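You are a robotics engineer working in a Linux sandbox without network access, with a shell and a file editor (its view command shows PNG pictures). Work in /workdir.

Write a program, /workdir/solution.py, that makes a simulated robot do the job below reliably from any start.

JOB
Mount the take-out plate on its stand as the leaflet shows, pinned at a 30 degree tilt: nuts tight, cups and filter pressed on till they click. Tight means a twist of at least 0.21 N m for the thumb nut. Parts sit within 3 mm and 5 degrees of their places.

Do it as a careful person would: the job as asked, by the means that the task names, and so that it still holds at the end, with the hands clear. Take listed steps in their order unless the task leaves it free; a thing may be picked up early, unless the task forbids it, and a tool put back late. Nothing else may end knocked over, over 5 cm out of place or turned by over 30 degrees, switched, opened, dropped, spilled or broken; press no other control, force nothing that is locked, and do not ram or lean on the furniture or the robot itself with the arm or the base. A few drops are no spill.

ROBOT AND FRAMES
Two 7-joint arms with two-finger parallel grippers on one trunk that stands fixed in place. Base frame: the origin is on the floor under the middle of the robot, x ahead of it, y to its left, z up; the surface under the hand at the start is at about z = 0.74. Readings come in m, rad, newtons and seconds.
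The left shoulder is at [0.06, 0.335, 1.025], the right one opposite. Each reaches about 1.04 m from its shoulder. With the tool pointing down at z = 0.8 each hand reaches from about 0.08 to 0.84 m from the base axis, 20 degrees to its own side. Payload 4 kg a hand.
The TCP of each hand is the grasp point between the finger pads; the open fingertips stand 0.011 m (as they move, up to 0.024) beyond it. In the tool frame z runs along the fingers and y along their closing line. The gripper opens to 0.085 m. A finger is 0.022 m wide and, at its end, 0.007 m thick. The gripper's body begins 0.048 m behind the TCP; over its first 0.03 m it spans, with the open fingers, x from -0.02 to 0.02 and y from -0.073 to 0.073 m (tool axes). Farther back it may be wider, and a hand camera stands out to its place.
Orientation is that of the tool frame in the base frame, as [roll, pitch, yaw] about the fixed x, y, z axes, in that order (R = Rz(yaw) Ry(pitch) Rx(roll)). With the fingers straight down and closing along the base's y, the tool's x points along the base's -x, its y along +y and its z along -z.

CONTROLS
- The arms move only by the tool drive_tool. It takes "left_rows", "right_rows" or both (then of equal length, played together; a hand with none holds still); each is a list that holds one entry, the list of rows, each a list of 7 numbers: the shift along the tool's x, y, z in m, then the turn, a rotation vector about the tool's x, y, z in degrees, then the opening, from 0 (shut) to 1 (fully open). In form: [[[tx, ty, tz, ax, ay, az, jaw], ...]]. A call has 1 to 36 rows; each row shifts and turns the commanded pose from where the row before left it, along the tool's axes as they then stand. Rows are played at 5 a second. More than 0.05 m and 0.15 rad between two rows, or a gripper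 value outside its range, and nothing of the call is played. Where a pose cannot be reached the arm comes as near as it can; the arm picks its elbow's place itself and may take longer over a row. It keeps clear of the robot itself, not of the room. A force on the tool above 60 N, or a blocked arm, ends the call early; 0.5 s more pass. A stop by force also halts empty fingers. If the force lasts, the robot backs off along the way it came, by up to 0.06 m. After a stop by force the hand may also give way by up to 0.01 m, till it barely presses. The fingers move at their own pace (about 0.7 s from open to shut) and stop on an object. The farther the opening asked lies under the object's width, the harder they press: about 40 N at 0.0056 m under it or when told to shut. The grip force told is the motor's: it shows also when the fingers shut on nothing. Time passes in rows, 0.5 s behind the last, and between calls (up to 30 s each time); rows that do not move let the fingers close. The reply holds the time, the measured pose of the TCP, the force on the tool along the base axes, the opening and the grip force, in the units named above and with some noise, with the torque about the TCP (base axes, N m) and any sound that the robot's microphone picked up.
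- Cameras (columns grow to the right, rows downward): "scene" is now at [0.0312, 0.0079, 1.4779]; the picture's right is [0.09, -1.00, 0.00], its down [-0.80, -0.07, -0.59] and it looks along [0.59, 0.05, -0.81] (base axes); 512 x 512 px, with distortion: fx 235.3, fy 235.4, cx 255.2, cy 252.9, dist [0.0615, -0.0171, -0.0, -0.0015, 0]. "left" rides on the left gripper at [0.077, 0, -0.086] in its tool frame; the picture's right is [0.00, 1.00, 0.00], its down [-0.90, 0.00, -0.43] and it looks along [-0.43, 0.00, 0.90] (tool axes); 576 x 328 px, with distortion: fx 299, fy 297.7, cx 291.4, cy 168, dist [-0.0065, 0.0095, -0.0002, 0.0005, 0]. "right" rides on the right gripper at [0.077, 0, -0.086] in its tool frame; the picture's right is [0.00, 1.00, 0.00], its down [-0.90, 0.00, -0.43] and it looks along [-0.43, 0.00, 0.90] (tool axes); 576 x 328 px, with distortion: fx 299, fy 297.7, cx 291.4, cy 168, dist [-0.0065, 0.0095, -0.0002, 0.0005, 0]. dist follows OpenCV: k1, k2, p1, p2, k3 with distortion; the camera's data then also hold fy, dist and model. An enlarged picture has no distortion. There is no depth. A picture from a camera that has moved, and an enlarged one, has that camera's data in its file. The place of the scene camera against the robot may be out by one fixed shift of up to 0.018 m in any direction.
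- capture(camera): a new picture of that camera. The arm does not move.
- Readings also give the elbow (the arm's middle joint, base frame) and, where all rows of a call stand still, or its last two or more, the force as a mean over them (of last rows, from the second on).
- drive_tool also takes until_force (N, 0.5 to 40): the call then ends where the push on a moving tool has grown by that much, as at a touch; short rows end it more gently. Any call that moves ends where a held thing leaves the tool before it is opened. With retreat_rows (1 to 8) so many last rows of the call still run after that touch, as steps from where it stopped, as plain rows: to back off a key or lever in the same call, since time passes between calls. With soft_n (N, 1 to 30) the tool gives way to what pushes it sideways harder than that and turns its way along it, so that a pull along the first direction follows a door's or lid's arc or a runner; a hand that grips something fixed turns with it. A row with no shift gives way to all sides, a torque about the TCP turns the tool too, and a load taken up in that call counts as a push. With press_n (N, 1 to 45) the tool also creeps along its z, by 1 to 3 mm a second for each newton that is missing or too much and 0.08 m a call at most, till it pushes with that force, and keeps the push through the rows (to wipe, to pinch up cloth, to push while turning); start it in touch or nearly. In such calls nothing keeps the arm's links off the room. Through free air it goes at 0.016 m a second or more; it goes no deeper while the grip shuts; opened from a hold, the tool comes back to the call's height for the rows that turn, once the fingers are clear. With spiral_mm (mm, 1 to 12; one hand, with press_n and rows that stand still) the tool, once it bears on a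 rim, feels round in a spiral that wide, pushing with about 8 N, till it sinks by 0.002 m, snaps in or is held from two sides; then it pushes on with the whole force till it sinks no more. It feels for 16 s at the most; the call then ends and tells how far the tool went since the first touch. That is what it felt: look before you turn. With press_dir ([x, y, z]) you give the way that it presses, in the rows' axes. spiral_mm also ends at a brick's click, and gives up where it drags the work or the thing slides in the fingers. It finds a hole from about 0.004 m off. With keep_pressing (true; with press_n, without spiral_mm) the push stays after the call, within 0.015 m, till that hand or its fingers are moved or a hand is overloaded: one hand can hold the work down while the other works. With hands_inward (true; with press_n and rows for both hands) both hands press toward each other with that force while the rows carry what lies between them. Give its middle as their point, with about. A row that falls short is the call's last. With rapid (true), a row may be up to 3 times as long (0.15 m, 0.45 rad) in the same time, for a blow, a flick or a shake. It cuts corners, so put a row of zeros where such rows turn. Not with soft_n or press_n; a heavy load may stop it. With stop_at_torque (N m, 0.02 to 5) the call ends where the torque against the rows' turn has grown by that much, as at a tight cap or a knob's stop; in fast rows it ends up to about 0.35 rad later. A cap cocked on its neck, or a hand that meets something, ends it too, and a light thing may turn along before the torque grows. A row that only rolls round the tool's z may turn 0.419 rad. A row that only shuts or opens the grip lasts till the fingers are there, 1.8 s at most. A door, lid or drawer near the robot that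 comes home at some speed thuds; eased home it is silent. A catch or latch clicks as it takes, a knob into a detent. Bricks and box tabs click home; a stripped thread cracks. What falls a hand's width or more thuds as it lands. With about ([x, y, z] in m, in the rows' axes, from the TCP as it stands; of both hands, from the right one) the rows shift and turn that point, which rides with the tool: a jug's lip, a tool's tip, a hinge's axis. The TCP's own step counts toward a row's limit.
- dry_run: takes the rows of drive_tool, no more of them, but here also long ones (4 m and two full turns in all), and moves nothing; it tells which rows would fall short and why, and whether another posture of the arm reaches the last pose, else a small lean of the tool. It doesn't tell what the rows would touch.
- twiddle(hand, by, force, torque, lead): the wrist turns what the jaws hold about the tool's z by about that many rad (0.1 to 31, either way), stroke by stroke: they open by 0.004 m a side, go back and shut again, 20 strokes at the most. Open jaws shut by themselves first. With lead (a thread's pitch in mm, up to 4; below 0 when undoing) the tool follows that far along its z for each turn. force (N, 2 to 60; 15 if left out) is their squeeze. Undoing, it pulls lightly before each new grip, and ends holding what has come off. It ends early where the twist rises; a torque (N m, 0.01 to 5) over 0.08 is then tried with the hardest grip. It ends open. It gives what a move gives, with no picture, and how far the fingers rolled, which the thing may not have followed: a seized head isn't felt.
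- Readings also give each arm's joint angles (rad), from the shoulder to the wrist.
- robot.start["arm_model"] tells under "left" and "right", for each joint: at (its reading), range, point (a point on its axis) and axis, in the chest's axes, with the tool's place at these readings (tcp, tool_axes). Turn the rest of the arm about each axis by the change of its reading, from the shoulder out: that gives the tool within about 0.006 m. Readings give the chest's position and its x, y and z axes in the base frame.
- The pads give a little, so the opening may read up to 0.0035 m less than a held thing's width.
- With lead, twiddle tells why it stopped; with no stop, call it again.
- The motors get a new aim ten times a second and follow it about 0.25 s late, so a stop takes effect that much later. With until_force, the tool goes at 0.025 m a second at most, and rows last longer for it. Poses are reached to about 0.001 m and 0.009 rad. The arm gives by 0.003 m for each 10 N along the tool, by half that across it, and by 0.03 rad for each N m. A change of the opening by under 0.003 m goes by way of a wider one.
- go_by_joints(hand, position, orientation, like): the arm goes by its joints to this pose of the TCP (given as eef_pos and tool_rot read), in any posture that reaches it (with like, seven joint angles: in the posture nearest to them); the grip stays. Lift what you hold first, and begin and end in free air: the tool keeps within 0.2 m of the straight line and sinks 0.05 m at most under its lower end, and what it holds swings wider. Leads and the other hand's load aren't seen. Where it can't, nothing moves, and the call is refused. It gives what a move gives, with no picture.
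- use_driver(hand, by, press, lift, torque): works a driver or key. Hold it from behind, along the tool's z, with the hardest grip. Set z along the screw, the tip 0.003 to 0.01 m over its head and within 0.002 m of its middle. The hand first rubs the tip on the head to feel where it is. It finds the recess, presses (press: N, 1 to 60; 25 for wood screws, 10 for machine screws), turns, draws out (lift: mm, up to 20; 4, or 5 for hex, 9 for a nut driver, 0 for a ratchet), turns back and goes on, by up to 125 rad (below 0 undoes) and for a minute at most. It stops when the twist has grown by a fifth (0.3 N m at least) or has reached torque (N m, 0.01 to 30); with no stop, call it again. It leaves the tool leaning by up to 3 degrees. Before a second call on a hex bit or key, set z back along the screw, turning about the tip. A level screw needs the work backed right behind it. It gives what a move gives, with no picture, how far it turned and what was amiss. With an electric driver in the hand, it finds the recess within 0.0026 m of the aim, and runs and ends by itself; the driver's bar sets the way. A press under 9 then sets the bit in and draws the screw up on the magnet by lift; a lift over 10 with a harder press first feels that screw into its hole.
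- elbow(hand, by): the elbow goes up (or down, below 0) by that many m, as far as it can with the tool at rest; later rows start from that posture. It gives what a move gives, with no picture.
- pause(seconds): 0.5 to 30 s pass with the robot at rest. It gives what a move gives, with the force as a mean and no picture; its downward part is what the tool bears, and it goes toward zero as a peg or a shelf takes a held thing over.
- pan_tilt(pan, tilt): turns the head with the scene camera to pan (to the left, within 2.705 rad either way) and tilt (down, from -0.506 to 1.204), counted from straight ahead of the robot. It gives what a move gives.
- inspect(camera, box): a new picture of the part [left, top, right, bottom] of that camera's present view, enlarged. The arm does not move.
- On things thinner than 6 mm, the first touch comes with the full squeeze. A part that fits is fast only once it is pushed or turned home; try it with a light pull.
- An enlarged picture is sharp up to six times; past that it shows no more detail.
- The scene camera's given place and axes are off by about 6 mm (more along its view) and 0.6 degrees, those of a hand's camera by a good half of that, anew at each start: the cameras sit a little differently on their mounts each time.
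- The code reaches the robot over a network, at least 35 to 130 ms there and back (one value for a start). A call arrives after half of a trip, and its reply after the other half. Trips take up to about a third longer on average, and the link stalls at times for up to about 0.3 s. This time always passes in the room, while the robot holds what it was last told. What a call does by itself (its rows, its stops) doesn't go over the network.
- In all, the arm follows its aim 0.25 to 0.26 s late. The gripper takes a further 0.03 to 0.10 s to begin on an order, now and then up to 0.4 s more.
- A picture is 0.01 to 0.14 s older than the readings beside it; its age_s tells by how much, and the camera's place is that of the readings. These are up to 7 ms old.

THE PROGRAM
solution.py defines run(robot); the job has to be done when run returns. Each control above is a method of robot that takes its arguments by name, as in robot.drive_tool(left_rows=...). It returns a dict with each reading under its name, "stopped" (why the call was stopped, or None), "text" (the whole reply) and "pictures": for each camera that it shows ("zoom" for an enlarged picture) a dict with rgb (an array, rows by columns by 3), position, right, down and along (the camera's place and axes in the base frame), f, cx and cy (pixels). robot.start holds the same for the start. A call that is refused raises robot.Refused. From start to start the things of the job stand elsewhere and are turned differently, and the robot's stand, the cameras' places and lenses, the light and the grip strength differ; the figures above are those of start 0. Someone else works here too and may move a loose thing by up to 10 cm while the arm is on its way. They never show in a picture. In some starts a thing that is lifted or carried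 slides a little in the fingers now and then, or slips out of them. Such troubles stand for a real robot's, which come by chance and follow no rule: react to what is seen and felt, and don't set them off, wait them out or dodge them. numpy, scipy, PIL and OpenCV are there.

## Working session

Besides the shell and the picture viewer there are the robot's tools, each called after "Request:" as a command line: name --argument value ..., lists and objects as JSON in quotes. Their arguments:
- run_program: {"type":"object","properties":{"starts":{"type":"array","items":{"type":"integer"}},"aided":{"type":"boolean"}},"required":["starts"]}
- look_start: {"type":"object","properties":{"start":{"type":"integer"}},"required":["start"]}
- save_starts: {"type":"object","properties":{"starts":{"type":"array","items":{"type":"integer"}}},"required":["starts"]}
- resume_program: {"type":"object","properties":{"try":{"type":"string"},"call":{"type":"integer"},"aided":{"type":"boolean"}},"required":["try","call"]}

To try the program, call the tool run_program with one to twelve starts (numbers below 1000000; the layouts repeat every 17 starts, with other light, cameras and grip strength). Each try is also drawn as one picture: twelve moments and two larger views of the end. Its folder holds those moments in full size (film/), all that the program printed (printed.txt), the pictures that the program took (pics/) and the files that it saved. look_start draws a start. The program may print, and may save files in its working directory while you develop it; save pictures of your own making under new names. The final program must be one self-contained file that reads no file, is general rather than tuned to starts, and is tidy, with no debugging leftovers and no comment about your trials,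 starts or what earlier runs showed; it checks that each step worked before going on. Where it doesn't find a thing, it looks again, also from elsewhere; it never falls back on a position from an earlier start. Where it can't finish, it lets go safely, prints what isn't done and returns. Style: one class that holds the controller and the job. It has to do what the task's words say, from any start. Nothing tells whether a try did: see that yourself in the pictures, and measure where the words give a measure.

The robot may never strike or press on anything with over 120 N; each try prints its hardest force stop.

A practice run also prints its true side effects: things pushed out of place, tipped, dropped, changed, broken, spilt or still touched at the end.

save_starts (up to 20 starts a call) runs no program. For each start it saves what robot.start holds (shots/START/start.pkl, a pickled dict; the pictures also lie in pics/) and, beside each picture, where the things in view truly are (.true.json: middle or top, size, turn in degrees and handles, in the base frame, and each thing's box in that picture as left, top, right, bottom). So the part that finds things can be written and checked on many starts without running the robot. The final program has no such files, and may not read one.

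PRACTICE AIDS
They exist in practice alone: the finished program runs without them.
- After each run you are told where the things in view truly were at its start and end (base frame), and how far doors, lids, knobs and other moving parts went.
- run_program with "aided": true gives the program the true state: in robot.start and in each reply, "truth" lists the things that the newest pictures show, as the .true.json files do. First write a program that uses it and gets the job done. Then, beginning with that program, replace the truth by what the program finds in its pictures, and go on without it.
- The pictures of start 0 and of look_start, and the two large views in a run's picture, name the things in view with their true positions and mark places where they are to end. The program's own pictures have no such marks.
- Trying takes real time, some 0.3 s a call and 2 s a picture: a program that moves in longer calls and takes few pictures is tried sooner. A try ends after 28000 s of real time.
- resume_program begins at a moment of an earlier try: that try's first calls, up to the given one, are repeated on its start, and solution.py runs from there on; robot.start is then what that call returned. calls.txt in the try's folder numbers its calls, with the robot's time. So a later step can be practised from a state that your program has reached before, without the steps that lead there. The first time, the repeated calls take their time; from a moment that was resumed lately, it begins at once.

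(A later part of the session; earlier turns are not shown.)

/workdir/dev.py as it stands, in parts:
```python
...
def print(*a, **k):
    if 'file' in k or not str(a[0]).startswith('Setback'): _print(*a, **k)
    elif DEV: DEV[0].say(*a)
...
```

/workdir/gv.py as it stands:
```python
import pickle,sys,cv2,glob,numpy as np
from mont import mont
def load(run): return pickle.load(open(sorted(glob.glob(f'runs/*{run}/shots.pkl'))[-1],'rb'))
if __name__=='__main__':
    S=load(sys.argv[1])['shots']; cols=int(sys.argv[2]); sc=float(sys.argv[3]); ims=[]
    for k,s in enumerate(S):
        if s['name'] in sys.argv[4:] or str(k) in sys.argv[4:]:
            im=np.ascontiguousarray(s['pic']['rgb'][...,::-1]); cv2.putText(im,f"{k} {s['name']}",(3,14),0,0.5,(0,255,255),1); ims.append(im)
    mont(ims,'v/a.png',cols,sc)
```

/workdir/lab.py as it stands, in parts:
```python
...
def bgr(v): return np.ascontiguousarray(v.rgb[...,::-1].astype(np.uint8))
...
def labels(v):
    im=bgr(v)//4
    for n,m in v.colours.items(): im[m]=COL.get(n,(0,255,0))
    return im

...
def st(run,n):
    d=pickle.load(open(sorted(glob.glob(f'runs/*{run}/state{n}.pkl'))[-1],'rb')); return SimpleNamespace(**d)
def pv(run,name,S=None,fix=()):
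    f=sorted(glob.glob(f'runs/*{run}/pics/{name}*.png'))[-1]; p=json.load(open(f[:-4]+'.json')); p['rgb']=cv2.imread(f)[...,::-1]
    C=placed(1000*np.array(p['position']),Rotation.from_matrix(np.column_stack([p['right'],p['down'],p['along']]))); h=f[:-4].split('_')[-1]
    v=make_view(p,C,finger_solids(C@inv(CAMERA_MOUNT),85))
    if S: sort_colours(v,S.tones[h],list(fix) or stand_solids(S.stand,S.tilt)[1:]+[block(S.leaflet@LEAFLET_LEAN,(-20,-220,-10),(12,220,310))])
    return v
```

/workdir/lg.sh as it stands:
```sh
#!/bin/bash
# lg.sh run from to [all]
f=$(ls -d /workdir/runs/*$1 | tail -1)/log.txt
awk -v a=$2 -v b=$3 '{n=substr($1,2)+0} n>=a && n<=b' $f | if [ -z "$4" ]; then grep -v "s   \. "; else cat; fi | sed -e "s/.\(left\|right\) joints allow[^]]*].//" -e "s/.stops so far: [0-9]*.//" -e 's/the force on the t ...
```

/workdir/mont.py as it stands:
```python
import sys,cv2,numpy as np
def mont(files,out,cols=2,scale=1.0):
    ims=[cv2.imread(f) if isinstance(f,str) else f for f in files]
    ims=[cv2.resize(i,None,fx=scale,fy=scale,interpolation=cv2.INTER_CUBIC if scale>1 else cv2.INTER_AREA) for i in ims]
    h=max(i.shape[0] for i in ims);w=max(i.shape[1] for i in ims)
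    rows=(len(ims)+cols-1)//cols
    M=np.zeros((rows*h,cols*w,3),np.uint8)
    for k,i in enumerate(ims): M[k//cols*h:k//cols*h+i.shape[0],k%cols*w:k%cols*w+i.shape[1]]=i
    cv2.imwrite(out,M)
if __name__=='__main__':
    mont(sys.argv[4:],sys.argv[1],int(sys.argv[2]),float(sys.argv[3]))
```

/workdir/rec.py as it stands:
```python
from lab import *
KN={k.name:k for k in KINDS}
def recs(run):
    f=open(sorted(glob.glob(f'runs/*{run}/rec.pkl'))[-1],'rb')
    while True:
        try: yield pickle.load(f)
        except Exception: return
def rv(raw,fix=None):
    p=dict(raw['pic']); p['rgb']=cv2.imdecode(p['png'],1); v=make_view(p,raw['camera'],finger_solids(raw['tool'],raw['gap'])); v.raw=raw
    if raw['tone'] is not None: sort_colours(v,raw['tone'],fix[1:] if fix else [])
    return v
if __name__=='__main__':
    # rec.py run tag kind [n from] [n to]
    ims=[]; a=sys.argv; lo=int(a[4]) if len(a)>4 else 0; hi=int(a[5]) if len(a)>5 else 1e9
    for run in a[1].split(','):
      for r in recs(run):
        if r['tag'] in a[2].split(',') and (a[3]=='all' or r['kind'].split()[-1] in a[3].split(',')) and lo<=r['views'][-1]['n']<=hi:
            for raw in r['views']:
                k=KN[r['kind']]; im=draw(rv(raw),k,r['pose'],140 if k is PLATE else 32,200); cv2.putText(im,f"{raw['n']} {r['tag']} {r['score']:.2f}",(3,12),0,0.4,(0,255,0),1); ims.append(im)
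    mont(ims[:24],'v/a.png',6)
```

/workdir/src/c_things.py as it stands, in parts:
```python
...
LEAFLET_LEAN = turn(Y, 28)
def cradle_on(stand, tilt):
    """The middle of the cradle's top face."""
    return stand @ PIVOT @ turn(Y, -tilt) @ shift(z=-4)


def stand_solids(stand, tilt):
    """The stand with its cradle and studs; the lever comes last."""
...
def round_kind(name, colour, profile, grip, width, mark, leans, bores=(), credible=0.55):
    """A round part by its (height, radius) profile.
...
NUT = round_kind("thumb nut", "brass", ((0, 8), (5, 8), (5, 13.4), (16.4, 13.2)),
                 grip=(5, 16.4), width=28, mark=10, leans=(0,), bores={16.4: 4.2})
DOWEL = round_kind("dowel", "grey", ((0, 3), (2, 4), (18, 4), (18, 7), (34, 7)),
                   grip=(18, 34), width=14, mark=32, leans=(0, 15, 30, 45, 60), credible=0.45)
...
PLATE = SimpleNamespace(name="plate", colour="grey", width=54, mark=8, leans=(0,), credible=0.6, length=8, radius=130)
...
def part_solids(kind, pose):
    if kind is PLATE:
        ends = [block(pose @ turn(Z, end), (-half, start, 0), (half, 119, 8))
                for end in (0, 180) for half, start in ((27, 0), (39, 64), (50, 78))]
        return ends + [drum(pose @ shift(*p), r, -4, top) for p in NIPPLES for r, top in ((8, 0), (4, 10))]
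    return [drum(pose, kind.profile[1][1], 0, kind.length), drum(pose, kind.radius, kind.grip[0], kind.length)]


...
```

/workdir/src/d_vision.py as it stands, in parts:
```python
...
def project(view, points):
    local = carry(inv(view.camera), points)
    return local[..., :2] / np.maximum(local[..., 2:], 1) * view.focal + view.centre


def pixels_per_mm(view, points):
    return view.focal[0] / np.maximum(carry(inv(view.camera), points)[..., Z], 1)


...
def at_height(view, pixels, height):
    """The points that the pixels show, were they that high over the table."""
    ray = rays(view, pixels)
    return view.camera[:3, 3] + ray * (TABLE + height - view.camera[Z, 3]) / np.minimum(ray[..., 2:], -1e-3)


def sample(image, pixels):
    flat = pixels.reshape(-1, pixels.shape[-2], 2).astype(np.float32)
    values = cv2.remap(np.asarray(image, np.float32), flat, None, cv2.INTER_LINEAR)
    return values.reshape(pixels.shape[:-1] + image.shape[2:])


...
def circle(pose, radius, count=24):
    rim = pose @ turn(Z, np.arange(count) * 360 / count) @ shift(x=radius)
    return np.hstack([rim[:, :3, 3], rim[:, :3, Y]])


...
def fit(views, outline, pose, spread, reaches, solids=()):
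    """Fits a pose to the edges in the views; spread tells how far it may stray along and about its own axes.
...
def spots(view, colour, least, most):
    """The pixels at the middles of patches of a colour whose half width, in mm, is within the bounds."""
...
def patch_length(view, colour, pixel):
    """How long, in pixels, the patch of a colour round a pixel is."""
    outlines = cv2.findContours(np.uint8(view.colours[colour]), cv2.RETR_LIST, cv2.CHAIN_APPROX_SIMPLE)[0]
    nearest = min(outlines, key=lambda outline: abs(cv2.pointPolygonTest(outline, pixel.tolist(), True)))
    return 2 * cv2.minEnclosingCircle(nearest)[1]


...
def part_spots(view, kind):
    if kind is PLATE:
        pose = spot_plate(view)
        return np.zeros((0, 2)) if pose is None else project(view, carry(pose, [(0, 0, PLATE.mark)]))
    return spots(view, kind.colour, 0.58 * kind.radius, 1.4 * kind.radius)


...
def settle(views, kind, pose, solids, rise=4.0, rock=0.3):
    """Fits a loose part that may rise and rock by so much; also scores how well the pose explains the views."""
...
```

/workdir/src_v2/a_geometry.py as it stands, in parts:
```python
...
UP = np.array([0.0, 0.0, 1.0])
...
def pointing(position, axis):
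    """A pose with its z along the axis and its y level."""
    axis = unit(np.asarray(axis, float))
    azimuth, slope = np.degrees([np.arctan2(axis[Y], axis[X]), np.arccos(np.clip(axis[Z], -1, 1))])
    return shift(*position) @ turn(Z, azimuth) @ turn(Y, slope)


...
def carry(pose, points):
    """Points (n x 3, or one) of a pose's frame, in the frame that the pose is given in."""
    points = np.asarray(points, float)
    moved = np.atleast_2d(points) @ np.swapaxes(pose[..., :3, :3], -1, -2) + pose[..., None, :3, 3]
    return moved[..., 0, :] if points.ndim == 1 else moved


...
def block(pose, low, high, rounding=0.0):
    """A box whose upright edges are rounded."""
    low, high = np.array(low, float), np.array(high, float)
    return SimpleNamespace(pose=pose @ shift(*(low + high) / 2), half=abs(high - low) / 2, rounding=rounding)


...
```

```bash
cd /workdir && ls runs/017_start6/pics | grep png | sort -n | sed -n '72,84p' | tr '\n' ' '; grep STEP runs/017_start6/log.txt | sed -n 9,13p
cat > t_x.py <<'E'
from lab import *
import os
fs=sorted([f for f in os.listdir('runs/017_start6/pics') if f.endswith('png')],key=lambda f:int(f.split('_')[0]))
S=st('017_start6',11)
P=carry(S.stand,(-18.7,-193,6.3)); ims=[]
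for f in fs[72:330]:
    if 'right' in f or 'left' in f:
        v=pv('017_start6',f[:-4],S); px=project(v,P)
        if 5<px[0]<570 and 5<px[1]<323:
            sp=part_spots(v,DOWEL); d=min([norm(s-px) for s in sp],default=99)
            print(f,px,round(pixels_per_mm(v,P),2),round(d,1),sample(v.free,px[None]),sample(v.clear,px[None]))
            r=45*pixels_per_mm(v,P);k=100/r;A=np.array([[k,0,100-k*px[0]],[0,k,100-k*px[1]]])
            ims+= [cv2.warpAffine(bgr(v),A,(200,200)),cv2.warpAffine(labels(v),A,(200,200))]
mont(ims[:30],'v/a.png',6)
E
python t_x.py
```

```text
284_zoom.png 290_scene.png 294_right.png 297_right.png 299_right.png 302_right.png 303_zoom.png 306_right.png 307_zoom.png 314_left.png 317_left.png 319_left.png 320_zoom.png #173 543s STEP 9 mount ['right thumb nut'] real 916 cpu 25
#206 770s STEP 10 mount ['left dowel'] real 1165 cpu 30
#228 811s STEP 11 mount ['right dowel'] real 1212 cpu 35
#1116 2833s STEP 12 mount ['filter'] real 3157 cpu 390
#1138 2886s STEP 13 mount ['middle left cup'] real 3206 cpu 395
294_right.png [295.79 186.78] 1.34 99 [1.] [1.]
376_left.png [475.15 265.15] 1.6 99 [1.] [1.]
457_left.png [482.52 169.22] 0.86 74.7 [0.] [1.]
459_left.png [240.29  62.15] 1.03 34.0 [1.] [1.]
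464_left.png [ 96.18 174.7 ] 1.25 118.6 [0.] [1.]
```

View /workdir/v/a.png

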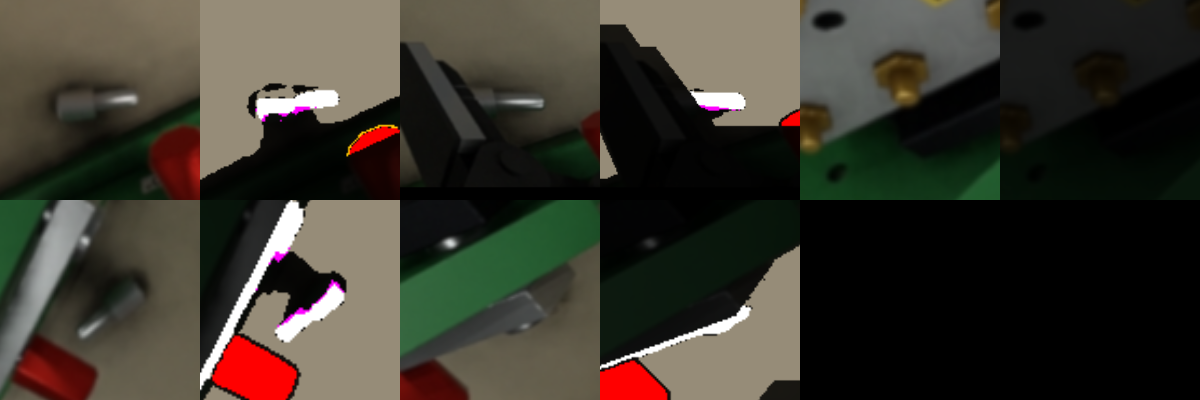

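```bash
cd /workdir && cat > t_x.py <<'E'
from lab import *
import os
for run in ['017_start6','017_start3','017_start4','017_start9','017_start12','017_start13','017_start15','017_start16']:
    fs=sorted([f for f in os.listdir(f'runs/{run}/pics') if f.endswith('png') and ('left' in f or 'right' in f)],key=lambda f:int(f.split('_')[0]))[2:60]
    S=st(run,8); fix=stand_solids(S.stand,30)[1:]+[block(S.leaflet@LEAFLET_LEAN,(-4,-216,4),(12,216,305))]+part_solids(PLATE,cradle_on(S.stand,30))
    res={}
    for f in fs:
        v=pv(run,f[:-4],S,fix)
        for least in (0.58,0.36):
            L=res.setdefault(least,[])
            for px in spots(v,'grey',least*7,1.4*7):
                p=at_height(v,px,36); loc=carry(inv(S.stand),p); sc=pixels_per_mm(v,p)
                if sc>0.55 and -230<loc[0]<390 and abs(loc[1])<650:
                    w=sc*(0.02 if patch_length(v,'grey',px)>7.2*7*sc else 1)
                    for s in L:
                        if norm(s[0]-loc)<19: s[1]+=w; break
                    else: L.append([loc,w])
    print(run)
    for k,L in res.items(): print('  ',k,len(L),[(tuple(int(a) for a in s[0][:2]),round(float(s[1]),1)) for s in sorted(L,key=lambda s:-s[1]) if s[1]>0.4])
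E
python t_x.py
```

```text
017_start6
   0.58 72 [((-109, -218), 14.5), ((158, -244), 13.2), ((22, -231), 4.5), ((47, -300), 3.9), ((-218, 525), 3.5), ((-180, -223), 2.6), ((-195, 134), 2.6), ((-136, 641), 2.6), ((266, 201), 2.1), ((-199, 4), 2.1), ((-209, 391), 1.8), ((-207, 551), 1.8), ((-219, 567), 1.7), ((-12, 190), 1.5), ((-187, 91), 1.4), ((-207, 586), 1.3), ((-202, 168), 1.3), ((-147, 409), 1.2), ((17, 437), 1.2), ((85, 135), 1.1), ((-65, 607), 1.1), ((-67, 226), 1.0), ((-131, 477), 0.9), ((186, 602), 0.6)]
   0.36 104 [((-109, -218), 14.5), ((158, -244), 13.2), ((47, -300), 5.9), ((-99, 5), 4.7), ((22, -231), 4.5), ((-218, 525), 3.5), ((-31, -204), 3.1), ((-177, -228), 2.7), ((-195, 134), 2.6), ((-136, 641), 2.6), ((204, -125), 2.4), ((17, 431), 2.3), ((266, 201), 2.1), ((179, -160), 2.1), ((-199, 18), 2.1), ((-105, 625), 1.8), ((-209, 391), 1.8), ((-207, 551), 1.8), ((-21, 365), 1.7), ((-219, 567), 1.7), ((-12, 190), 1.5), ((-23, 210), 1.5), ((-12, -54), 1.5), ((-191, 442), 1.5), ((-187, 91), 1.4), ((-207, 586), 1.3), ((-202, 168), 1.3), ((-145, 561), 1.3), ((-172, -339), 1.2), ((-80, 455), 1.2), ((-147, 409), 1.2), ((85, 135), 1.1), ((239, 205), 1.1), ((-65, 607), 1.1), ((-67, 226), 1.0), ((179, -133), 1.0), ((-120, 482), 1.0), ((122, 296), 0.7), ((186, 602), 0.6)]
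017_start3
   0.58 63 [((-11, -362), 7.6), ((106, -210), 7.3), ((-162, -187), 2.6), ((-151, -233), 2.2), ((-190, 122), 1.9), ((245, 217), 1.9), ((9, -241), 1.6), ((-170, -225), 1.5), ((341, 241), 1.4), ((295, 233), 1.4), ((37, -609), 1.3), ((-76, 600), 1.3), ((74, -297), 1.3), ((314, 152), 1.2), ((77, 146), 1.2), ((-130, 441), 1.1), ((-65, 626), 1.1), ((-179, 246), 1.1), ((15, -300), 1.0), ((-21, 624), 1.0), ((146, 586), 1.0), ((-8, 308), 0.7), ((-155, -213), 0.7)]
   0.36 76 [((106, -210), 8.6), ((-11, -362), 7.6), ((-162, -187), 3.8), ((37, -609), 2.7), ((314, 152), 2.4), ((-151, -233), 2.2), ((-155, -213), 2.1), ((15, -300), 2.1), ((-190, 122), 1.9), ((245, 217), 1.9), ((-175, 407), 1.7), ((-60, 393), 1.7), ((9, -241), 1.6), ((341, 241), 1.4), ((295, 233), 1.4), ((-198, 252), 1.4), ((-76, 600), 1.3), ((74, -297), 1.3), ((295, 154), 1.2), ((-124, -198), 1.2), ((77, 146), 1.2), ((-130, 441), 1.1), ((-179, 246), 1.1), ((-65, 626), 1.1), ((-21, 624), 1.0), ((-33, 186), 1.0), ((146, 586), 1.0), ((-8, 308), 0.7), ((196, 612), 0.6)]
017_start4
   0.58 54 [((-94, -260), 9.7), ((144, -290), 9.5), ((-55, -263), 3.9), ((-58, 204), 3.0), ((-88, 205), 2.9), ((-76, 362), 2.5), ((-91, 224), 2.4), ((-107, 330), 2.0), ((-198, 248), 1.7), ((-93, 516), 1.4), ((-205, 174), 1.4), ((-15, 499), 1.3), ((303, 261), 1.3), ((-174, -84), 1.2), ((-157, 55), 1.1), ((-32, 271), 1.0), ((-186, -63), 1.0), ((83, 185), 0.9), ((92, 212), 0.9), ((177, -147), 0.8), ((-134, 108), 0.7), ((-46, -234), 0.7), ((112, 221), 0.7), ((-83, 597), 0.6), ((187, 618), 0.6), ((41, 612), 0.6)]
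   0.36 73 [((-94, -260), 9.7), ((144, -290), 9.5), ((-33, -621), 3.9), ((-55, -263), 3.9), ((-58, 204), 3.0), ((-48, 367), 2.9), ((-83, 246), 2.9), ((-76, 362), 2.5), ((303, 261), 2.5), ((-107, 330), 2.0), ((-198, 248), 1.7), ((-88, 205), 1.6), ((-93, 516), 1.4), ((-205, 174), 1.4), ((-101, 187), 1.4), ((10, 491), 1.4), ((-15, 499), 1.3), ((-227, 213), 1.3), ((-154, 528), 1.3), ((-91, 224), 1.2), ((-97, -143), 1.2), ((-174, -84), 1.2), ((-157, 55), 1.1), ((-32, 271), 1.0), ((-186, -63), 1.0), ((83, 185), 0.9), ((92, 212), 0.9), ((177, -147), 0.8), ((259, 317), 0.8), ((-134, 108), 0.7), ((-46, -234), 0.7), ((112, 221), 0.7), ((-83, 597), 0.6), ((187, 618), 0.6), ((41, 612), 0.6)]
017_start9
   0.58 82 [((48, -228), 9.8), ((-109, -96), 9.5), ((-76, 197), 2.8), ((-102, -242), 2.3), ((-200, 246), 1.7), ((150, 129), 1.7), ((-108, 223), 1.6), ((-127, -244), 1.5), ((-51, 370), 1.4), ((-174, 340), 1.4), ((-161, 590), 1.3), ((-179, -128), 1.2), ((-137, 229), 1.2), ((-193, -262), 1.1), ((38, 602), 1.1), ((-165, -606), 1.0), ((306, 583), 1.0), ((327, 583), 1.0), ((-119, -316), 1.0), ((-89, 4), 0.9), ((145, 67), 0.9), ((212, 70), 0.9), ((75, 306), 0.8), ((-131, -186), 0.7), ((73, 326), 0.7), ((122, 294), 0.7), ((-110, -198), 0.7), ((-174, 310), 0.6)]
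   0.36 102 [((-109, -96), 10.6), ((48, -228), 9.8), ((-76, 197), 2.8), ((-102, -242), 2.3), ((-165, -606), 2.1), ((-119, -316), 2.0), ((-109, 203), 1.9), ((-200, 246), 1.7), ((150, 129), 1.7), ((-108, 223), 1.6), ((-127, -244), 1.5), ((-51, 370), 1.4), ((-174, 340), 1.4), ((88, -357), 1.3), ((46, -304), 1.3), ((-161, 590), 1.3), ((-179, -128), 1.2), ((-137, 229), 1.2), ((-193, -262), 1.1), ((38, 602), 1.1), ((-150, 359), 1.1), ((77, -136), 1.0), ((-33, 189), 1.0), ((306, 583), 1.0), ((327, 583), 1.0), ((33, 398), 1.0), ((-11, 393), 1.0), ((-104, 16), 0.9), ((-89, 4), 0.9), ((145, 67), 0.9), ((212, 70), 0.9), ((75, 306), 0.8), ((-131, -186), 0.7), ((73, 326), 0.7), ((122, 294), 0.7), ((-110, -198), 0.7), ((117, 226), 0.7), ((-174, 310), 0.6)]
017_start12
   0.58 111 [((96, -71), 11.8), ((53, -395), 6.0), ((248, 264), 4.8), ((148, -367), 3.6), ((-97, 347), 2.3), ((-115, -224), 2.3), ((-117, 342), 2.3), ((-140, -185), 2.1), ((-210, 296), 2.1), ((-115, -636), 2.0), ((33, -395), 2.0), ((-111, 229), 1.8), ((-116, 160), 1.5), ((320, 258), 1.5), ((-202, 37), 1.5), ((-31, 220), 1.4), ((-226, 68), 1.3), ((-157, 330), 1.3), ((120, 222), 1.3), ((74, 219), 1.3), ((-189, -427), 1.3), ((49, -306), 1.2), ((-45, 613), 1.2), ((40, 613), 1.1), ((-64, 587), 1.0), ((141, 589), 1.0), ((-184, -80), 0.9), ((349, -408), 0.9), ((-219, -68), 0.9), ((165, 118), 0.8), ((186, 9), 0.8), ((-193, -56), 0.8), ((190, -11), 0.8), ((125, 285), 0.7), ((-101, -153), 0.6), ((39, 593), 0.6)]
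   0.36 133 [((96, -71), 11.8), ((53, -395), 6.0), ((248, 264), 4.8), ((148, -367), 4.7), ((-115, -224), 3.7), ((-211, -471), 2.4), ((-97, 347), 2.3), ((-117, 342), 2.3), ((-208, 321), 2.1), ((-140, -185), 2.1), ((-210, 296), 2.1), ((-115, -636), 2.0), ((33, -395), 2.0), ((-111, 229), 1.8), ((-218, 261), 1.8), ((167, 108), 1.8), ((-140, 235), 1.7), ((-171, -78), 1.7), ((40, 613), 1.7), ((-116, 160), 1.5), ((320, 258), 1.5), ((-202, 37), 1.5), ((-45, 164), 1.4), ((-31, 220), 1.4), ((215, 259), 1.3), ((-226, 68), 1.3), ((-157, 330), 1.3), ((120, 222), 1.3), ((74, 219), 1.3), ((185, 155), 1.3), ((-189, -427), 1.3), ((49, -306), 1.2), ((-45, 613), 1.2), ((-72, -49), 1.1), ((-64, 587), 1.0), ((141, 589), 1.0), ((349, -408), 0.9), ((-219, -68), 0.9), ((186, 9), 0.8), ((190, -11), 0.8), ((-193, -56), 0.8), ((288, 255), 0.7), ((125, 285), 0.7), ((-51, 266), 0.6), ((-101, -153), 0.6), ((-108, -179), 0.6), ((39, 593), 0.6)]
017_start13
   0.58 103 [((105, -94), 10.1), ((113, -167), 8.0), ((-51, -73), 3.8), ((-46, -226), 3.7), ((-201, 371), 3.5), ((255, 239), 2.7), ((35, 281), 2.1), ((-193, -225), 2.1), ((45, -304), 2.0), ((-202, -282), 2.0), ((-205, 319), 1.8), ((-93, 312), 1.7), ((226, -199), 1.6), ((202, 197), 1.5), ((-211, 243), 1.5), ((-179, -307), 1.3), ((127, 622), 1.2), ((200, -167), 1.1), ((70, -274), 1.1), ((116, 402), 1.1), ((305, 577), 1.0), ((160, 575), 1.0), ((-196, -243), 0.9), ((-66, -213), 0.9), ((219, 598), 0.7), ((205, 0), 0.7), ((-96, 408), 0.6), ((203, 31), 0.6), ((27, -351), 0.6), ((208, -40), 0.5), ((217, -107), 0.4), ((201, 53), 0.4), ((199, 83), 0.4), ((215, -83), 0.4)]
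   0.36 123 [((105, -94), 10.1), ((113, -167), 8.0), ((45, -304), 4.1), ((-51, -73), 3.8), ((-46, -226), 3.8), ((-201, 371), 3.5), ((190, 185), 3.5), ((194, 212), 3.2), ((-190, -280), 3.2), ((323, -197), 2.9), ((255, 239), 2.7), ((71, 217), 2.6), ((35, 281), 2.1), ((-193, -225), 2.1), ((305, 577), 2.0), ((-192, 256), 1.9), ((-205, 319), 1.8), ((-93, 312), 1.7), ((-193, 215), 1.6), ((226, -199), 1.6), ((-211, 228), 1.5), ((55, 632), 1.3), ((-179, -307), 1.3), ((282, 231), 1.2), ((127, 622), 1.2), ((200, -167), 1.1), ((70, -274), 1.1), ((116, 402), 1.1), ((148, 165), 1.0), ((160, 575), 1.0), ((-196, -243), 0.9), ((-68, -218), 0.9), ((188, 302), 0.8), ((118, -281), 0.7), ((-70, -193), 0.7), ((219, 598), 0.7), ((205, 0), 0.7), ((222, 159), 0.7), ((203, 31), 0.6), ((-96, 408), 0.6), ((27, -351), 0.6), ((199, 83), 0.5), ((208, -40), 0.5), ((217, -107), 0.5), ((201, 53), 0.5), ((192, 163), 0.5), ((221, -156), 0.4), ((196, 110), 0.4), ((215, -83), 0.4), ((220, 187), 0.4)]
017_start15
   0.58 82 [((52, -232), 13.9), ((-18, -332), 13.4), ((-76, 232), 5.1), ((-87, 297), 4.1), ((-100, -250), 3.9), ((-125, 334), 1.9), ((-180, 287), 1.7), ((116, 124), 1.6), ((95, -113), 1.5), ((-214, -120), 1.4), ((-166, 409), 1.3), ((-84, 276), 1.3), ((-49, -81), 1.3), ((-102, -194), 1.3), ((-163, 347), 1.3), ((-46, -62), 1.3), ((-104, 400), 1.2), ((-206, -69), 1.2), ((-216, 238), 1.2), ((39, 599), 1.1), ((117, 590), 1.0), ((97, 591), 1.0), ((-171, -495), 1.0), ((116, -281), 0.9), ((-128, 606), 0.9), ((-104, -221), 0.8), ((122, 227), 0.7), ((232, 273), 0.6)]
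   0.36 102 [((52, -232), 13.9), ((-18, -332), 13.4), ((-87, 297), 5.3), ((-192, -74), 4.8), ((-77, 241), 4.3), ((-100, -250), 3.9), ((-104, 400), 3.0), ((-61, 229), 3.0), ((-180, 287), 2.9), ((-191, -118), 2.6), ((-102, 348), 2.1), ((-110, 323), 2.0), ((-111, 368), 1.9), ((116, -281), 1.7), ((95, -113), 1.6), ((116, 124), 1.6), ((-11, 278), 1.5), ((-195, -154), 1.5), ((88, -150), 1.4), ((-214, -120), 1.4), ((-166, 409), 1.3), ((-84, 276), 1.3), ((-49, -81), 1.3), ((-102, -194), 1.3), ((-163, 347), 1.3), ((-46, -62), 1.3), ((-216, 238), 1.2), ((39, 599), 1.1), ((-105, 536), 1.1), ((68, 589), 1.0), ((-142, 75), 1.0), ((117, 590), 1.0), ((97, 591), 1.0), ((-171, -495), 1.0), ((-11, -612), 1.0), ((-172, -79), 1.0), ((192, 79), 0.9), ((-128, 606), 0.9), ((-104, -221), 0.8), ((-16, 348), 0.8), ((122, 227), 0.7), ((-77, 203), 0.6), ((232, 273), 0.6)]
017_start16
   0.58 73 [((44, -253), 16.4), ((-23, -294), 14.2), ((-57, -205), 6.0), ((44, 361), 1.9), ((-163, 117), 1.9), ((-191, 289), 1.6), ((-192, 192), 1.5), ((-159, 213), 1.4), ((-172, -283), 1.3), ((-24, 610), 1.3), ((-178, -157), 1.2), ((-216, 240), 1.2), ((37, 610), 1.1), ((-186, -376), 1.1), ((109, 586), 1.0), ((-50, 586), 1.0), ((296, -271), 0.9), ((-190, -71), 0.7), ((-80, 607), 0.6), ((43, 444), 0.6)]
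   0.36 95 [((44, -253), 16.4), ((-21, -303), 15.1), ((-57, -205), 6.0), ((-163, 117), 2.9), ((-172, -283), 2.7), ((-24, 610), 2.6), ((44, 361), 1.9), ((185, -252), 1.8), ((-191, 289), 1.6), ((-192, 192), 1.5), ((212, 418), 1.5), ((214, 241), 1.4), ((-159, 213), 1.4), ((109, 223), 1.4), ((150, 160), 1.4), ((99, 244), 1.3), ((193, 181), 1.3), ((-155, -74), 1.3), ((-75, -489), 1.2), ((-178, -157), 1.2), ((299, 250), 1.2), ((70, 609), 1.2), ((-216, 240), 1.2), ((-186, -374), 1.1), ((37, 610), 1.1), ((-71, -376), 1.1), ((109, 586), 1.0), ((-50, 586), 1.0), ((-74, -85), 0.9), ((296, -271), 0.9), ((-107, -183), 0.9), ((-54, -605), 0.9), ((-190, -71), 0.7), ((-87, 335), 0.7), ((-80, 607), 0.6), ((43, 444), 0.6)]
```

```bash
cd /workdir && ./lg.sh 017_start8 136 160 all | cut -c1-175; ./lg.sh 017_start3 117 125 all | cut -c1-175
```

```text
#136 473s . drive r [392.7 -346.8 770.4] F [0.3 -0.6 -0.3] gap 38.1 {'until_force': 6} 
#137 474s . drive r [392.8 -346.8 770.3] F [0.1 0.3 -0.7] gap 27.4 
#138 476s . drive r [392.6 -346.5 830.4] F [0. -0.2 -0.5] gap 27.4 
#139 480s . drive r [354.1 -40.7 913.4] F [0.2 0. -0.6] gap 27.4 
#140 480s hold thumb nut S [-34.9 -40.5 155.5] tilt 30.2 score 0.56 moved [0. 0. 0. -0. 0. 0.] err [0.4 0.2 0.7] truetilt 30 priorerr [0.4 0.2 0.7] 
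#141 483s . drive r [371.4 -42.3 884.8] F [0.2 -0.2 -0.7] gap 27.4 {'until_force': 5} 
#142 485s . drive r [378.5 -41.6 871.] F [0.2 0.1 0.2] gap 27.4 {'until_force': 5} ['stopped in row 11: FORCE
#142 485s in [0.4 0.4 -8.8 -0. -0.1 0.1] 
#143 511s . twidd r [379.5 -42. 870.7] F [-0.1 -0.5 0.1] gap 41.8 ['fingers rolled: 6.999', 'strokes: 3']
#144 512s . go_by r [378.6 -42.3 870.7] F [-0.4 0.3 0.5] gap 41.8 
#145 574s . twidd r [379.8 -42.1 869.] F [-0.2 -0.2 0.4] gap 41.8 ['fingers rolled: 13.614', 'strokes: 5']
#146 574s ! go_by_joints the robot refused a move (it found no way there; nothing moved) S [-20.3 -42. 130.3] [1.8 0.6 1.1 2.2 -0.6 0.3 -2.7] [1.8 0.6 1.1 2.2 -0.6 0.3 -2.7] [
#146 574s Setback: the robot refused a move (it found no way there; nothing moved).
#147 576s . go_by r [350.4 -42.1 919.] F [0.1 -1.2 0.5] gap 41.8 
#148 584s . go_by r [280.4 -76.8 986.6] F [-0.3 1. 0.] gap 41.8 
#149 594s . go_by r [313.6 -47.3 1011.5] F [0.5 0.3 -1.] gap 41.8 
#150 595s . go_by r [330.2 -13.5 844.] F [-0.6 0.9 0.1] gap 41.8 
#151 596s . drive r [330.3 -13.5 844.4] F [0.2 -0.1 -1.3] gap 85.5 
#153 600s . go_by r [208.4 36. 969.3] F [-1. 0.4 0.1] gap 85.5 
#155 604s . go_by r [252.5 248.1 967.1] F [-1.4 0.3 0.1] gap 85.5 
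#157 607s . go_by r [248.2 453. 962.1] F [0. -0.9 0.6] gap 85.5 
#159 610s . go_by r [506.1 405.7 949.2] F [0. 1.2 0.5] gap 85.5 
#117 297s . go_by r [480.5 42.2 870.2] F [0.6 0.5 -0.9] gap 41.2 
#118 361s . twidd r [481.5 42.5 867.9] F [0.6 0. -0.7] gap 41.2 ['fingers rolled: 15.184', 'strokes: 6']
#119 362s . go_by r [481.4 42.3 867.8] F [0.9 0.2 -1.] gap 41.2 
#120 441s . twidd r [482. 42.4 866.] F [0.3 -0.7 0.4] gap 41.2 ['fingers rolled: 15.045', 'strokes: 7', 'stopped: the twist at the wrist rose to the torque asked for']
#121 441s ! go_by_joints the robot refused a move (it found no way there; nothing moved) S [-18.2 42.3 124.3] [1.6 0.8 1. 1.8 -0.7 0.5 -2.1] [1.7 0.8 1.2 1.8 -0.6 0.6 -2.2] [4
#121 441s Setback: the robot refused a move (it found no way there; nothing moved).
#122 441s seated thumb nut S [-7.3 43.4 106.] tilt 30.3 score 0.64 moved [-0.8 1.3 1. -0.6 -0.3 0.] err [-1.2 1.4 1.7] truetilt 30 priorerr [0.1 0.1 1.2] ((0.92), (1.8))
#122 441s STEP 9 mount ['right thumb nut'] real 870 cpu 15
#123 444s . go_by r [505.5 -242.2 911.2] F [0. -0.1 0.3] gap 41.2 
#124 447s . go_by r [405.4 -452.6 858.8] F [-0.7 -0.4 -0.2] gap 41.2 
#125 448s . drive r [405.5 -452.4 858.9] F [-0.5 -0.5 -0.2] gap 85.1 
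```

```bash
cd /workdir && grep -n -E "STEP|Setback" runs/017_start10/log.txt | cut -c1-110 | sed -n 7,30p
```

```text
71:#72 165s STEP 7 mount ['plate'] real 486 cpu 9
97:#96 214s STEP 8 mount ['left thumb nut'] real 547 cpu 11
128:#127 456s STEP 9 mount ['right thumb nut'] real 807 cpu 15
144:#144 496s Setback: the thumb nut slipped out of the fingers.
181:#181 992s Setback: the thumb nut does not run down tight.
202:#203 1046s Setback: the thumb nut slipped out of the fingers.
237:#241 1142s Setback: the thumb nut slipped out of the fingers.
286:#292 1410s STEP 10 mount ['left dowel'] real 1773 cpu 43
308:#314 1450s STEP 11 mount ['right dowel'] real 1825 cpu 47
323:#330 1484s Setback: the dowel slipped out of the fingers.
388:#399 1634s STEP 12 mount ['filter'] real 1994 cpu 64
410:#421 1675s STEP 13 mount ['middle left cup'] real 2035 cpu 69
434:#444 1724s STEP 14 mount ['front left cup'] real 2083 cpu 74
460:#469 1778s STEP 15 mount ['rear left cup'] real 2138 cpu 81
484:#492 1825s STEP 16 mount ['middle right cup'] real 2184 cpu 86
509:#516 1872s STEP 17 mount ['front right cup'] real 2235 cpu 91
533:#539 1916s STEP 18 mount ['rear right cup'] real 2283 cpu 97
558:#563 1972s STEP 19 press_pin [] real 2342 cpu 101
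568:#571 1992s STEP 20 step_back [] real 2360 cpu 101
571:#574 1996s STEP 21 mount ['plate'] real 2363 cpu 102
573:#575 1996s STEP 22 mount ['left thumb nut'] real 2364 cpu 102
575:#576 1996s STEP 23 mount ['right thumb nut'] real 2365 cpu 102
577:#577 1996s STEP 24 mount ['left dowel'] real 2366 cpu 102
579:#578 1996s STEP 25 mount ['right dowel'] real 2367 cpu 102
```

```bash
cd /workdir && ./lg.sh 017_start10 144 292 | cut -c1-150; python rec.py 017_start10 examine,again,hold nut 144 285
```

```text
#144 496s ! drive_tool the thumb nut slipped out of the fingers S [-77.5 -41.6 109.4] [0.9 0.6 0.2 1.9 0.5 0.4 -0.5] [] [] None
#144 496s Setback: the thumb nut slipped out of the fingers.
#145 496s LOST [(array([-79.1, -65. , 22.5]), 180)]
#154 510s examine thumb nut S [-78.5 -64.9 20.7] tilt 0.0 score 0.76 err [0.6 0.1 -1.8] truetilt 180 
#154 510s plan right final [2. 2.8] lean 0 part in tool [0. 0. 30.6]
#157 516s again thumb nut S [-79.9 -64.7 20.7] tilt 0.0 score 0.97 moved [-1.2 -0.5 0. -0. -0. -0.] err [-0.8 0.2 -1.8] truetilt 180 priorerr [0.6 0.1
#163 525s hold thumb nut S [-35.2 -42.5 155.6] tilt 30.1 score 0.38 moved [0. 0. 0. 0. -0. -0.] err [0.8 -0.1 2.9] truetilt 149 priorerr [0.8 -0.1 2.9
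#165 531s in [0.6 0.3 1.5 0. -0.1 0.1] 
#181 992s Setback: the thumb nut does not run down tight.
#184 999s hold thumb nut S [-128.1 -250.8 67.3] tilt 8.5 score 0.39 moved [-3.3 -0. -1.1 0. 8.4 0.] err [2.1 -0.3 1.2] truetilt 180 priorerr [-0.1 -0.
#195 1022s examine thumb nut S [-132. -249.3 3.6] tilt 0.1 score 1.03 err [0. 0.7 -6.9] truetilt 172 
#195 1022s plan right final [4.8 5.7] lean 0 part in tool [0. 0. 30.6]
#198 1036s again thumb nut S [-132.1 -249.2 3.6] tilt 0.1 score 0.90 moved [-0.1 0.1 0. 0. 0. 0.] err [0. 0.8 -6.9] truetilt 172 priorerr [0. 0.7 -6.9
#203 1046s ! drive_tool the thumb nut slipped out of the fingers S [-77.5 -43.1 106.2] [1. 0.6 0.4 1.9 0.1 0.4 1.7] [] [] None
#203 1046s Setback: the thumb nut slipped out of the fingers.
#204 1046s LOST [(array([-107.1, -53. , 14.5]), 90)]
#212 1059s examine thumb nut S [-107.1 -52.5 14.5] tilt 90.0 score 0.93 err [0. 0.5 0.] truetilt 90 
#212 1059s plan right rest [-1.3 -245. 14.] up 0 [inf inf 20.9 21.4] lean 75 part in tool [7.3 0. 22.6]
#215 1073s again thumb nut S [-106.9 -52.4 14.5] tilt 90.0 score 0.87 moved [0. 0.2 0.1 0.5 -0. -0.] err [0.2 0.6 0.] truetilt 90 priorerr [0. 0.5 0.]
#221 1085s hold thumb nut S [-8.9 -250.5 74.5] tilt 89.8 score 0.50 moved [0. -0. -0. 0. -0. 0.] err [-0.9 0.1 -0.3] truetilt 90 priorerr [-0.9 0.1 -0
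#233 1113s examine thumb nut S [-14.9 -239.3 14.5] tilt 90.1 score 0.97 err [0.1 -0.4 0.] truetilt 90 
#233 1113s plan right rest [-100. -250. 0.] up 1 [inf inf 16.5 inf] lean 60 part in tool [-15.3 0. 25.2]
#236 1130s again thumb nut S [-15.5 -239.3 14.5] tilt 90.1 score 1.05 moved [0. 0.6 0.5 2.2 -0. -0.] err [-0.4 -0.3 0.] truetilt 90 priorerr [0.1 -0.4
#241 1142s ! drive_tool the thumb nut slipped out of the fingers S [-99.4 -264.2 85.8] [-0.2 1. 0.4 1.7 2. -1.5 -0.3] [] [] None
#241 1142s Setback: the thumb nut slipped out of the fingers.
#242 1142s LOST [(array([-15.1, -329. , 14.5]), 90)]
#251 1160s examine thumb nut S [-16.6 -329.9 14.5] tilt 90.2 score 0.96 err [0.5 0.1 0.] truetilt 90 
#251 1160s plan right rest [-130. -220. 0.] up 1 [inf inf 16.1 25.2] lean 60 part in tool [-15.3 0. 25.2]
#254 1168s again thumb nut S [-16.3 -329.8 14.5] tilt 90.2 score 1.07 moved [0. -0.6 0.1 -1.9 -0. 0.] err [0.8 0.1 0.] truetilt 90 priorerr [0.5 0.1 0
#260 1181s hold thumb nut S [-130.1 -220.3 69.1] tilt 0.2 score 0.52 moved [-0. 0. 0. -0. -0. 0.] err [0.4 -0.1 -0.6] truetilt 1 priorerr [0.4 -0.1 -0
#272 1208s examine thumb nut S [-131.1 -220.2 8.7] tilt 0.1 score 1.03 err [-0. -0.2 0.2] truetilt 0 
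#272 1208s plan right final [2.4 3.2] lean 0 part in tool [0. 0. 30.6]
#275 1213s again thumb nut S [-131.2 -220.4 8.7] tilt 0.1 score 1.07 moved [0.1 -0.2 0. 0. 0. 0.] err [-0.1 -0.4 0.2] truetilt 0 priorerr [-0. -0.2 0.
#281 1224s hold thumb nut S [-34.3 -42.4 155.2] tilt 30.2 score 0.53 moved [-0. 0. 0. 0. 0. -0.] err [-0.4 -0.5 0.6] truetilt 30 priorerr [-0.4 -0.5 0
#283 1229s in [-0.2 0.3 -8. 0.1 -0.1 -0.1] 
#292 1410s seated thumb nut S [-6.2 -41.9 104.7] tilt 30.6 score 0.70 moved [-0.5 0.1 -0.7 -0.2 -0.6 -0.] err [-0.2 0.1 -1.8] truetilt 30 priorerr [-0
#292 1410s STEP 10 mount ['left dowel'] real 1773 cpu 43
```

View /workdir/v/a.png

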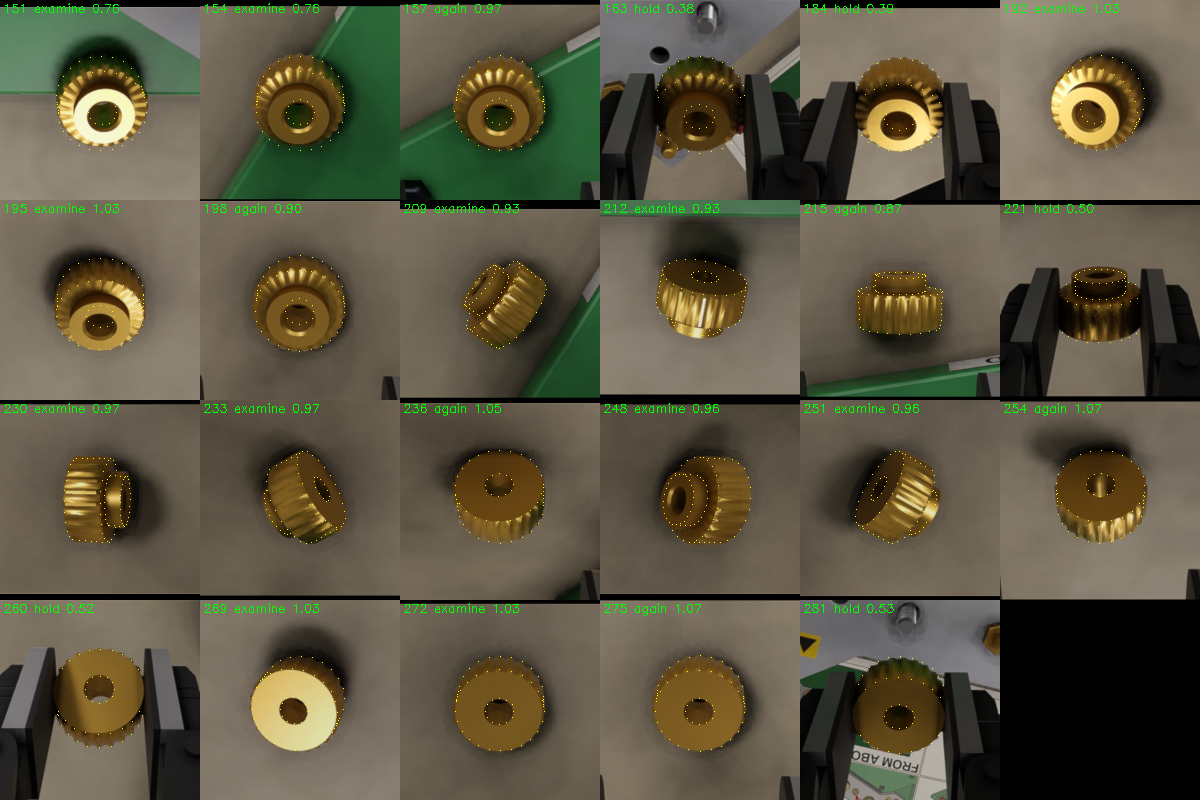

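```bash
cd /workdir && cat > t_x.py <<'E'
from rec import *
import copy
R=[]
for f in sorted(glob.glob('runs/01[4-7]*/rec.pkl')):
    run=f.split('/')[1]
    for r in recs(run):
        if r['tag']=='examine' and r['kind']=='thumb nut' and r['score']>0.55 and 'true' in r: r['run']=run; R.append(r)
print(len(R))
odd=[r for r in R if r['true']['tilt']>10]; up=[r for r in R if r['true']['tilt']<=10][::3]
pickle.dump(odd+up,open('nuts.pkl','wb'))
E
python t_x.py; cat > t_nut.py <<'E'
from rec import *
R=pickle.load(open('nuts.pkl','rb'))
N2=round_kind("thumb nut", "brass", ((0, 8), (5, 8), (5, 13.4), (16.4, 13.2)),grip=(5, 16.4), width=28, mark=10, leans=(0,), bores={0:4.2,16.4: 4.2})
for r in R:
    V=[rv(x,r['fixtures']) for x in r['views']]; c=carry(r['pose'],(0,0,10)); out=[]
    for K in (NUT,N2):
        for ax in (UP,-UP):
            p,s=settle(V,K,pointing(c-10*ax,ax),r['fixtures'])
            hub=fit(V,lambda eye:circle(np.eye(4),8),p,[0.3]*6,[1,1])[1]
            out.append(f"{s:.2f} z{min(carry(p,[(0,0,0),(0,0,16.4)])[:,2])-740:5.1f}"+(f" hub {hub:.2f} |" if ax[2]<0 else ''))
    print(r['run'],r['true']['tilt'],*out)
E
python t_nut.py
```

```text
46
017_start10 180 0.91 z  8.7 0.93 z 12.9 hub 0.29 | 0.91 z  8.7 0.97 z 13.1 hub 0.29 |
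017_start10 172 1.33 z -5.1 1.18 z -0.6 hub 0.25 | 1.33 z -5.1 1.19 z -0.5 hub 0.25 |
017_start10 90 0.81 z  3.3 0.83 z  8.0 hub 0.37 | 0.81 z  3.3 0.83 z  7.6 hub 0.35 |
017_start10 90 0.69 z  3.4 0.74 z  7.2 hub 0.34 | 0.69 z  3.4 0.78 z  7.1 hub 0.32 |
017_start10 90 0.84 z  3.7 0.80 z  8.9 hub 0.31 | 0.84 z  3.7 0.78 z  9.1 hub 0.30 |
017_start6 180 0.80 z  9.8 0.79 z 16.3 hub 0.19 | 0.80 z  9.8 0.81 z 15.2 hub 0.18 |
016_start0 0 1.45 z -0.5 1.10 z  3.9 hub 0.07 | 1.45 z -0.5 1.10 z  3.9 hub 0.07 |
016_start1 0 1.38 z  0.7 1.09 z  5.6 hub 0.00 | 1.38 z  0.7 1.07 z  5.2 hub 0.00 |
016_start11 0 1.28 z  0.2 1.04 z  4.9 hub 0.00 | 1.28 z  0.2 1.04 z  4.6 hub 0.00 |
016_start5 0 1.28 z -0.3 0.76 z  6.5 hub 0.01 | 1.28 z -0.3 0.91 z  4.4 hub 0.00 |
016_start7 0 1.40 z  0.6 1.04 z  5.4 hub 0.00 | 1.40 z  0.6 1.05 z  5.0 hub 0.00 |
017_start10 0 1.29 z  0.6 1.06 z  5.3 hub 0.00 | 1.29 z  0.6 1.05 z  5.0 hub 0.00 |
017_start12 0 1.23 z -0.7 0.92 z  4.9 hub 0.01 | 1.23 z -0.7 0.96 z  3.7 hub 0.00 |
017_start13 0 1.37 z -0.1 0.99 z  5.0 hub 0.00 | 1.37 z -0.1 0.97 z  4.7 hub 0.00 |
017_start15 0 1.34 z  0.5 1.03 z  5.1 hub 0.08 | 1.34 z  0.5 1.02 z  5.1 hub 0.08 |
017_start3 0 1.12 z  1.3 0.79 z  6.5 hub 0.00 | 1.12 z  1.3 0.78 z  6.2 hub 0.00 |
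017_start4 0 1.26 z  5.9 0.91 z 11.8 hub 0.02 | 1.26 z  5.9 0.92 z 11.5 hub 0.01 |
017_start6 0 1.36 z  1.2 1.05 z  5.7 hub 0.00 | 1.36 z  1.2 1.05 z  5.8 hub 0.00 |
017_start8 0 1.46 z -1.8 1.05 z  3.2 hub 0.08 | 1.46 z -1.8 1.05 z  3.0 hub 0.08 |
017_start9 0 1.30 z -0.5 1.01 z  4.9 hub 0.00 | 1.30 z -0.5 1.01 z  4.0 hub 0.00 |
```

```bash
cd /workdir && cat > t_nut.py <<'E'
from rec import *
R=pickle.load(open('nuts.pkl','rb'))
for r in R: r['V']=[rv(x,r['fixtures']) for x in r['views']]
def sc(K,r,ax):
    c=carry(r['pose'],(0,0,10))
    return settle(r['V'],K,r['pose'] if ax is None else pointing(c-10*ax,ax),r['fixtures'])
for prof in [((0,8),(5,8),(5,13.4),(16.4,13.2)),((0,8.8),(5,8.8),(5,13.4),(16.4,13.2)),((0,8.8),(4.5,8.8),(6,13.4),(16.4,13.2)),((0,8.8),(4,8.8),(5.5,13.4),(16.4,13.2)),((0,8.8),(5,8.8),(6.5,13.4),(17,13.2)),((0,9),(5,9),(6,13.5),(17,13.2)),((0,8.5),(5,8.5),(6,13.5),(17,13.2)),((0,8.8),(5,8.8),(7,13.5),(18,13.2))]:
    K=round_kind("thumb nut","brass",prof,grip=(5,16.4),width=28,mark=10,leans=(0,),bores={0:4.2,prof[-1][0]:4.2})
    print(prof)
    print('  down',np.array([[sc(K,r,UP)[1],sc(K,r,-UP)[1]] for r in R if r['true']['tilt']>150]).T.tolist().__repr__()[:0],np.array([sc(K,r,-UP)[1] for r in R if r['true']['tilt']>150]),np.array([sc(K,r,UP)[1] for r in R if r['true']['tilt']>150]),'lying',np.array([sc(K,r,None)[1] for r in R if r['true']['tilt']==90]))
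    U=[(sc(K,r,UP),sc(K,r,-UP)[1]) for r in R if r['true']['tilt']<10]
    print('  up',round(np.mean([u[0][1] for u in U]),2),'margin',round(min(u[0][1]-u[1] for u in U),2),'z',round(np.median([u[0][0][2,3]-740 for u in U]),2))
E
python t_nut.py
```

```text
((0, 8), (5, 8), (5, 13.4), (16.4, 13.2))
  down  [0.97 1.19 0.81] [0.91 1.33 0.8 ] lying [1.18 1.17 1.21]
  up 1.32 margin 0.24 z 0.34
((0, 8.8), (5, 8.8), (5, 13.4), (16.4, 13.2))
  down  [1.16 1.33 0.96] [0.91 1.33 0.8 ] lying [1.26 1.29 1.31]
  up 1.32 margin 0.24 z 0.34
((0, 8.8), (4.5, 8.8), (6, 13.4), (16.4, 13.2))
  down  [1.16 1.31 0.96] [0.91 1.32 0.8 ] lying [1.29 1.29 1.29]
  up 1.3 margin 0.25 z 0.19
((0, 8.8), (4, 8.8), (5.5, 13.4), (16.4, 13.2))
  down  [1.14 1.31 0.99] [0.92 1.33 0.79] lying [1.32 1.33 1.35]
  up 1.32 margin 0.24 z 0.28
((0, 8.8), (5, 8.8), (6.5, 13.4), (17, 13.2))
  down  [1.15 1.33 0.92] [0.91 1.32 0.8 ] lying [1.38 1.38 1.38]
  up 1.3 margin 0.27 z -0.39
((0, 9), (5, 9), (6, 13.5), (17, 13.2))
  down  [1.23 1.38 0.98] [0.93 1.33 0.79] lying [1.44 1.46 1.45]
  up 1.33 margin 0.24 z -0.27
((0, 8.5), (5, 8.5), (6, 13.5), (17, 13.2))
  down  [1.06 1.2  0.87] [0.93 1.33 0.8 ] lying [1.38 1.39 1.33]
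  up 1.33 margin 0.25 z -0.27
((0, 8.8), (5, 8.8), (7, 13.5), (18, 13.2))
  down  [1.12 1.3  0.9 ] [0.96 1.32 0.83] lying [1.21 1.13 1.2 ]
  up 1.33 margin 0.27 z -1.26
```

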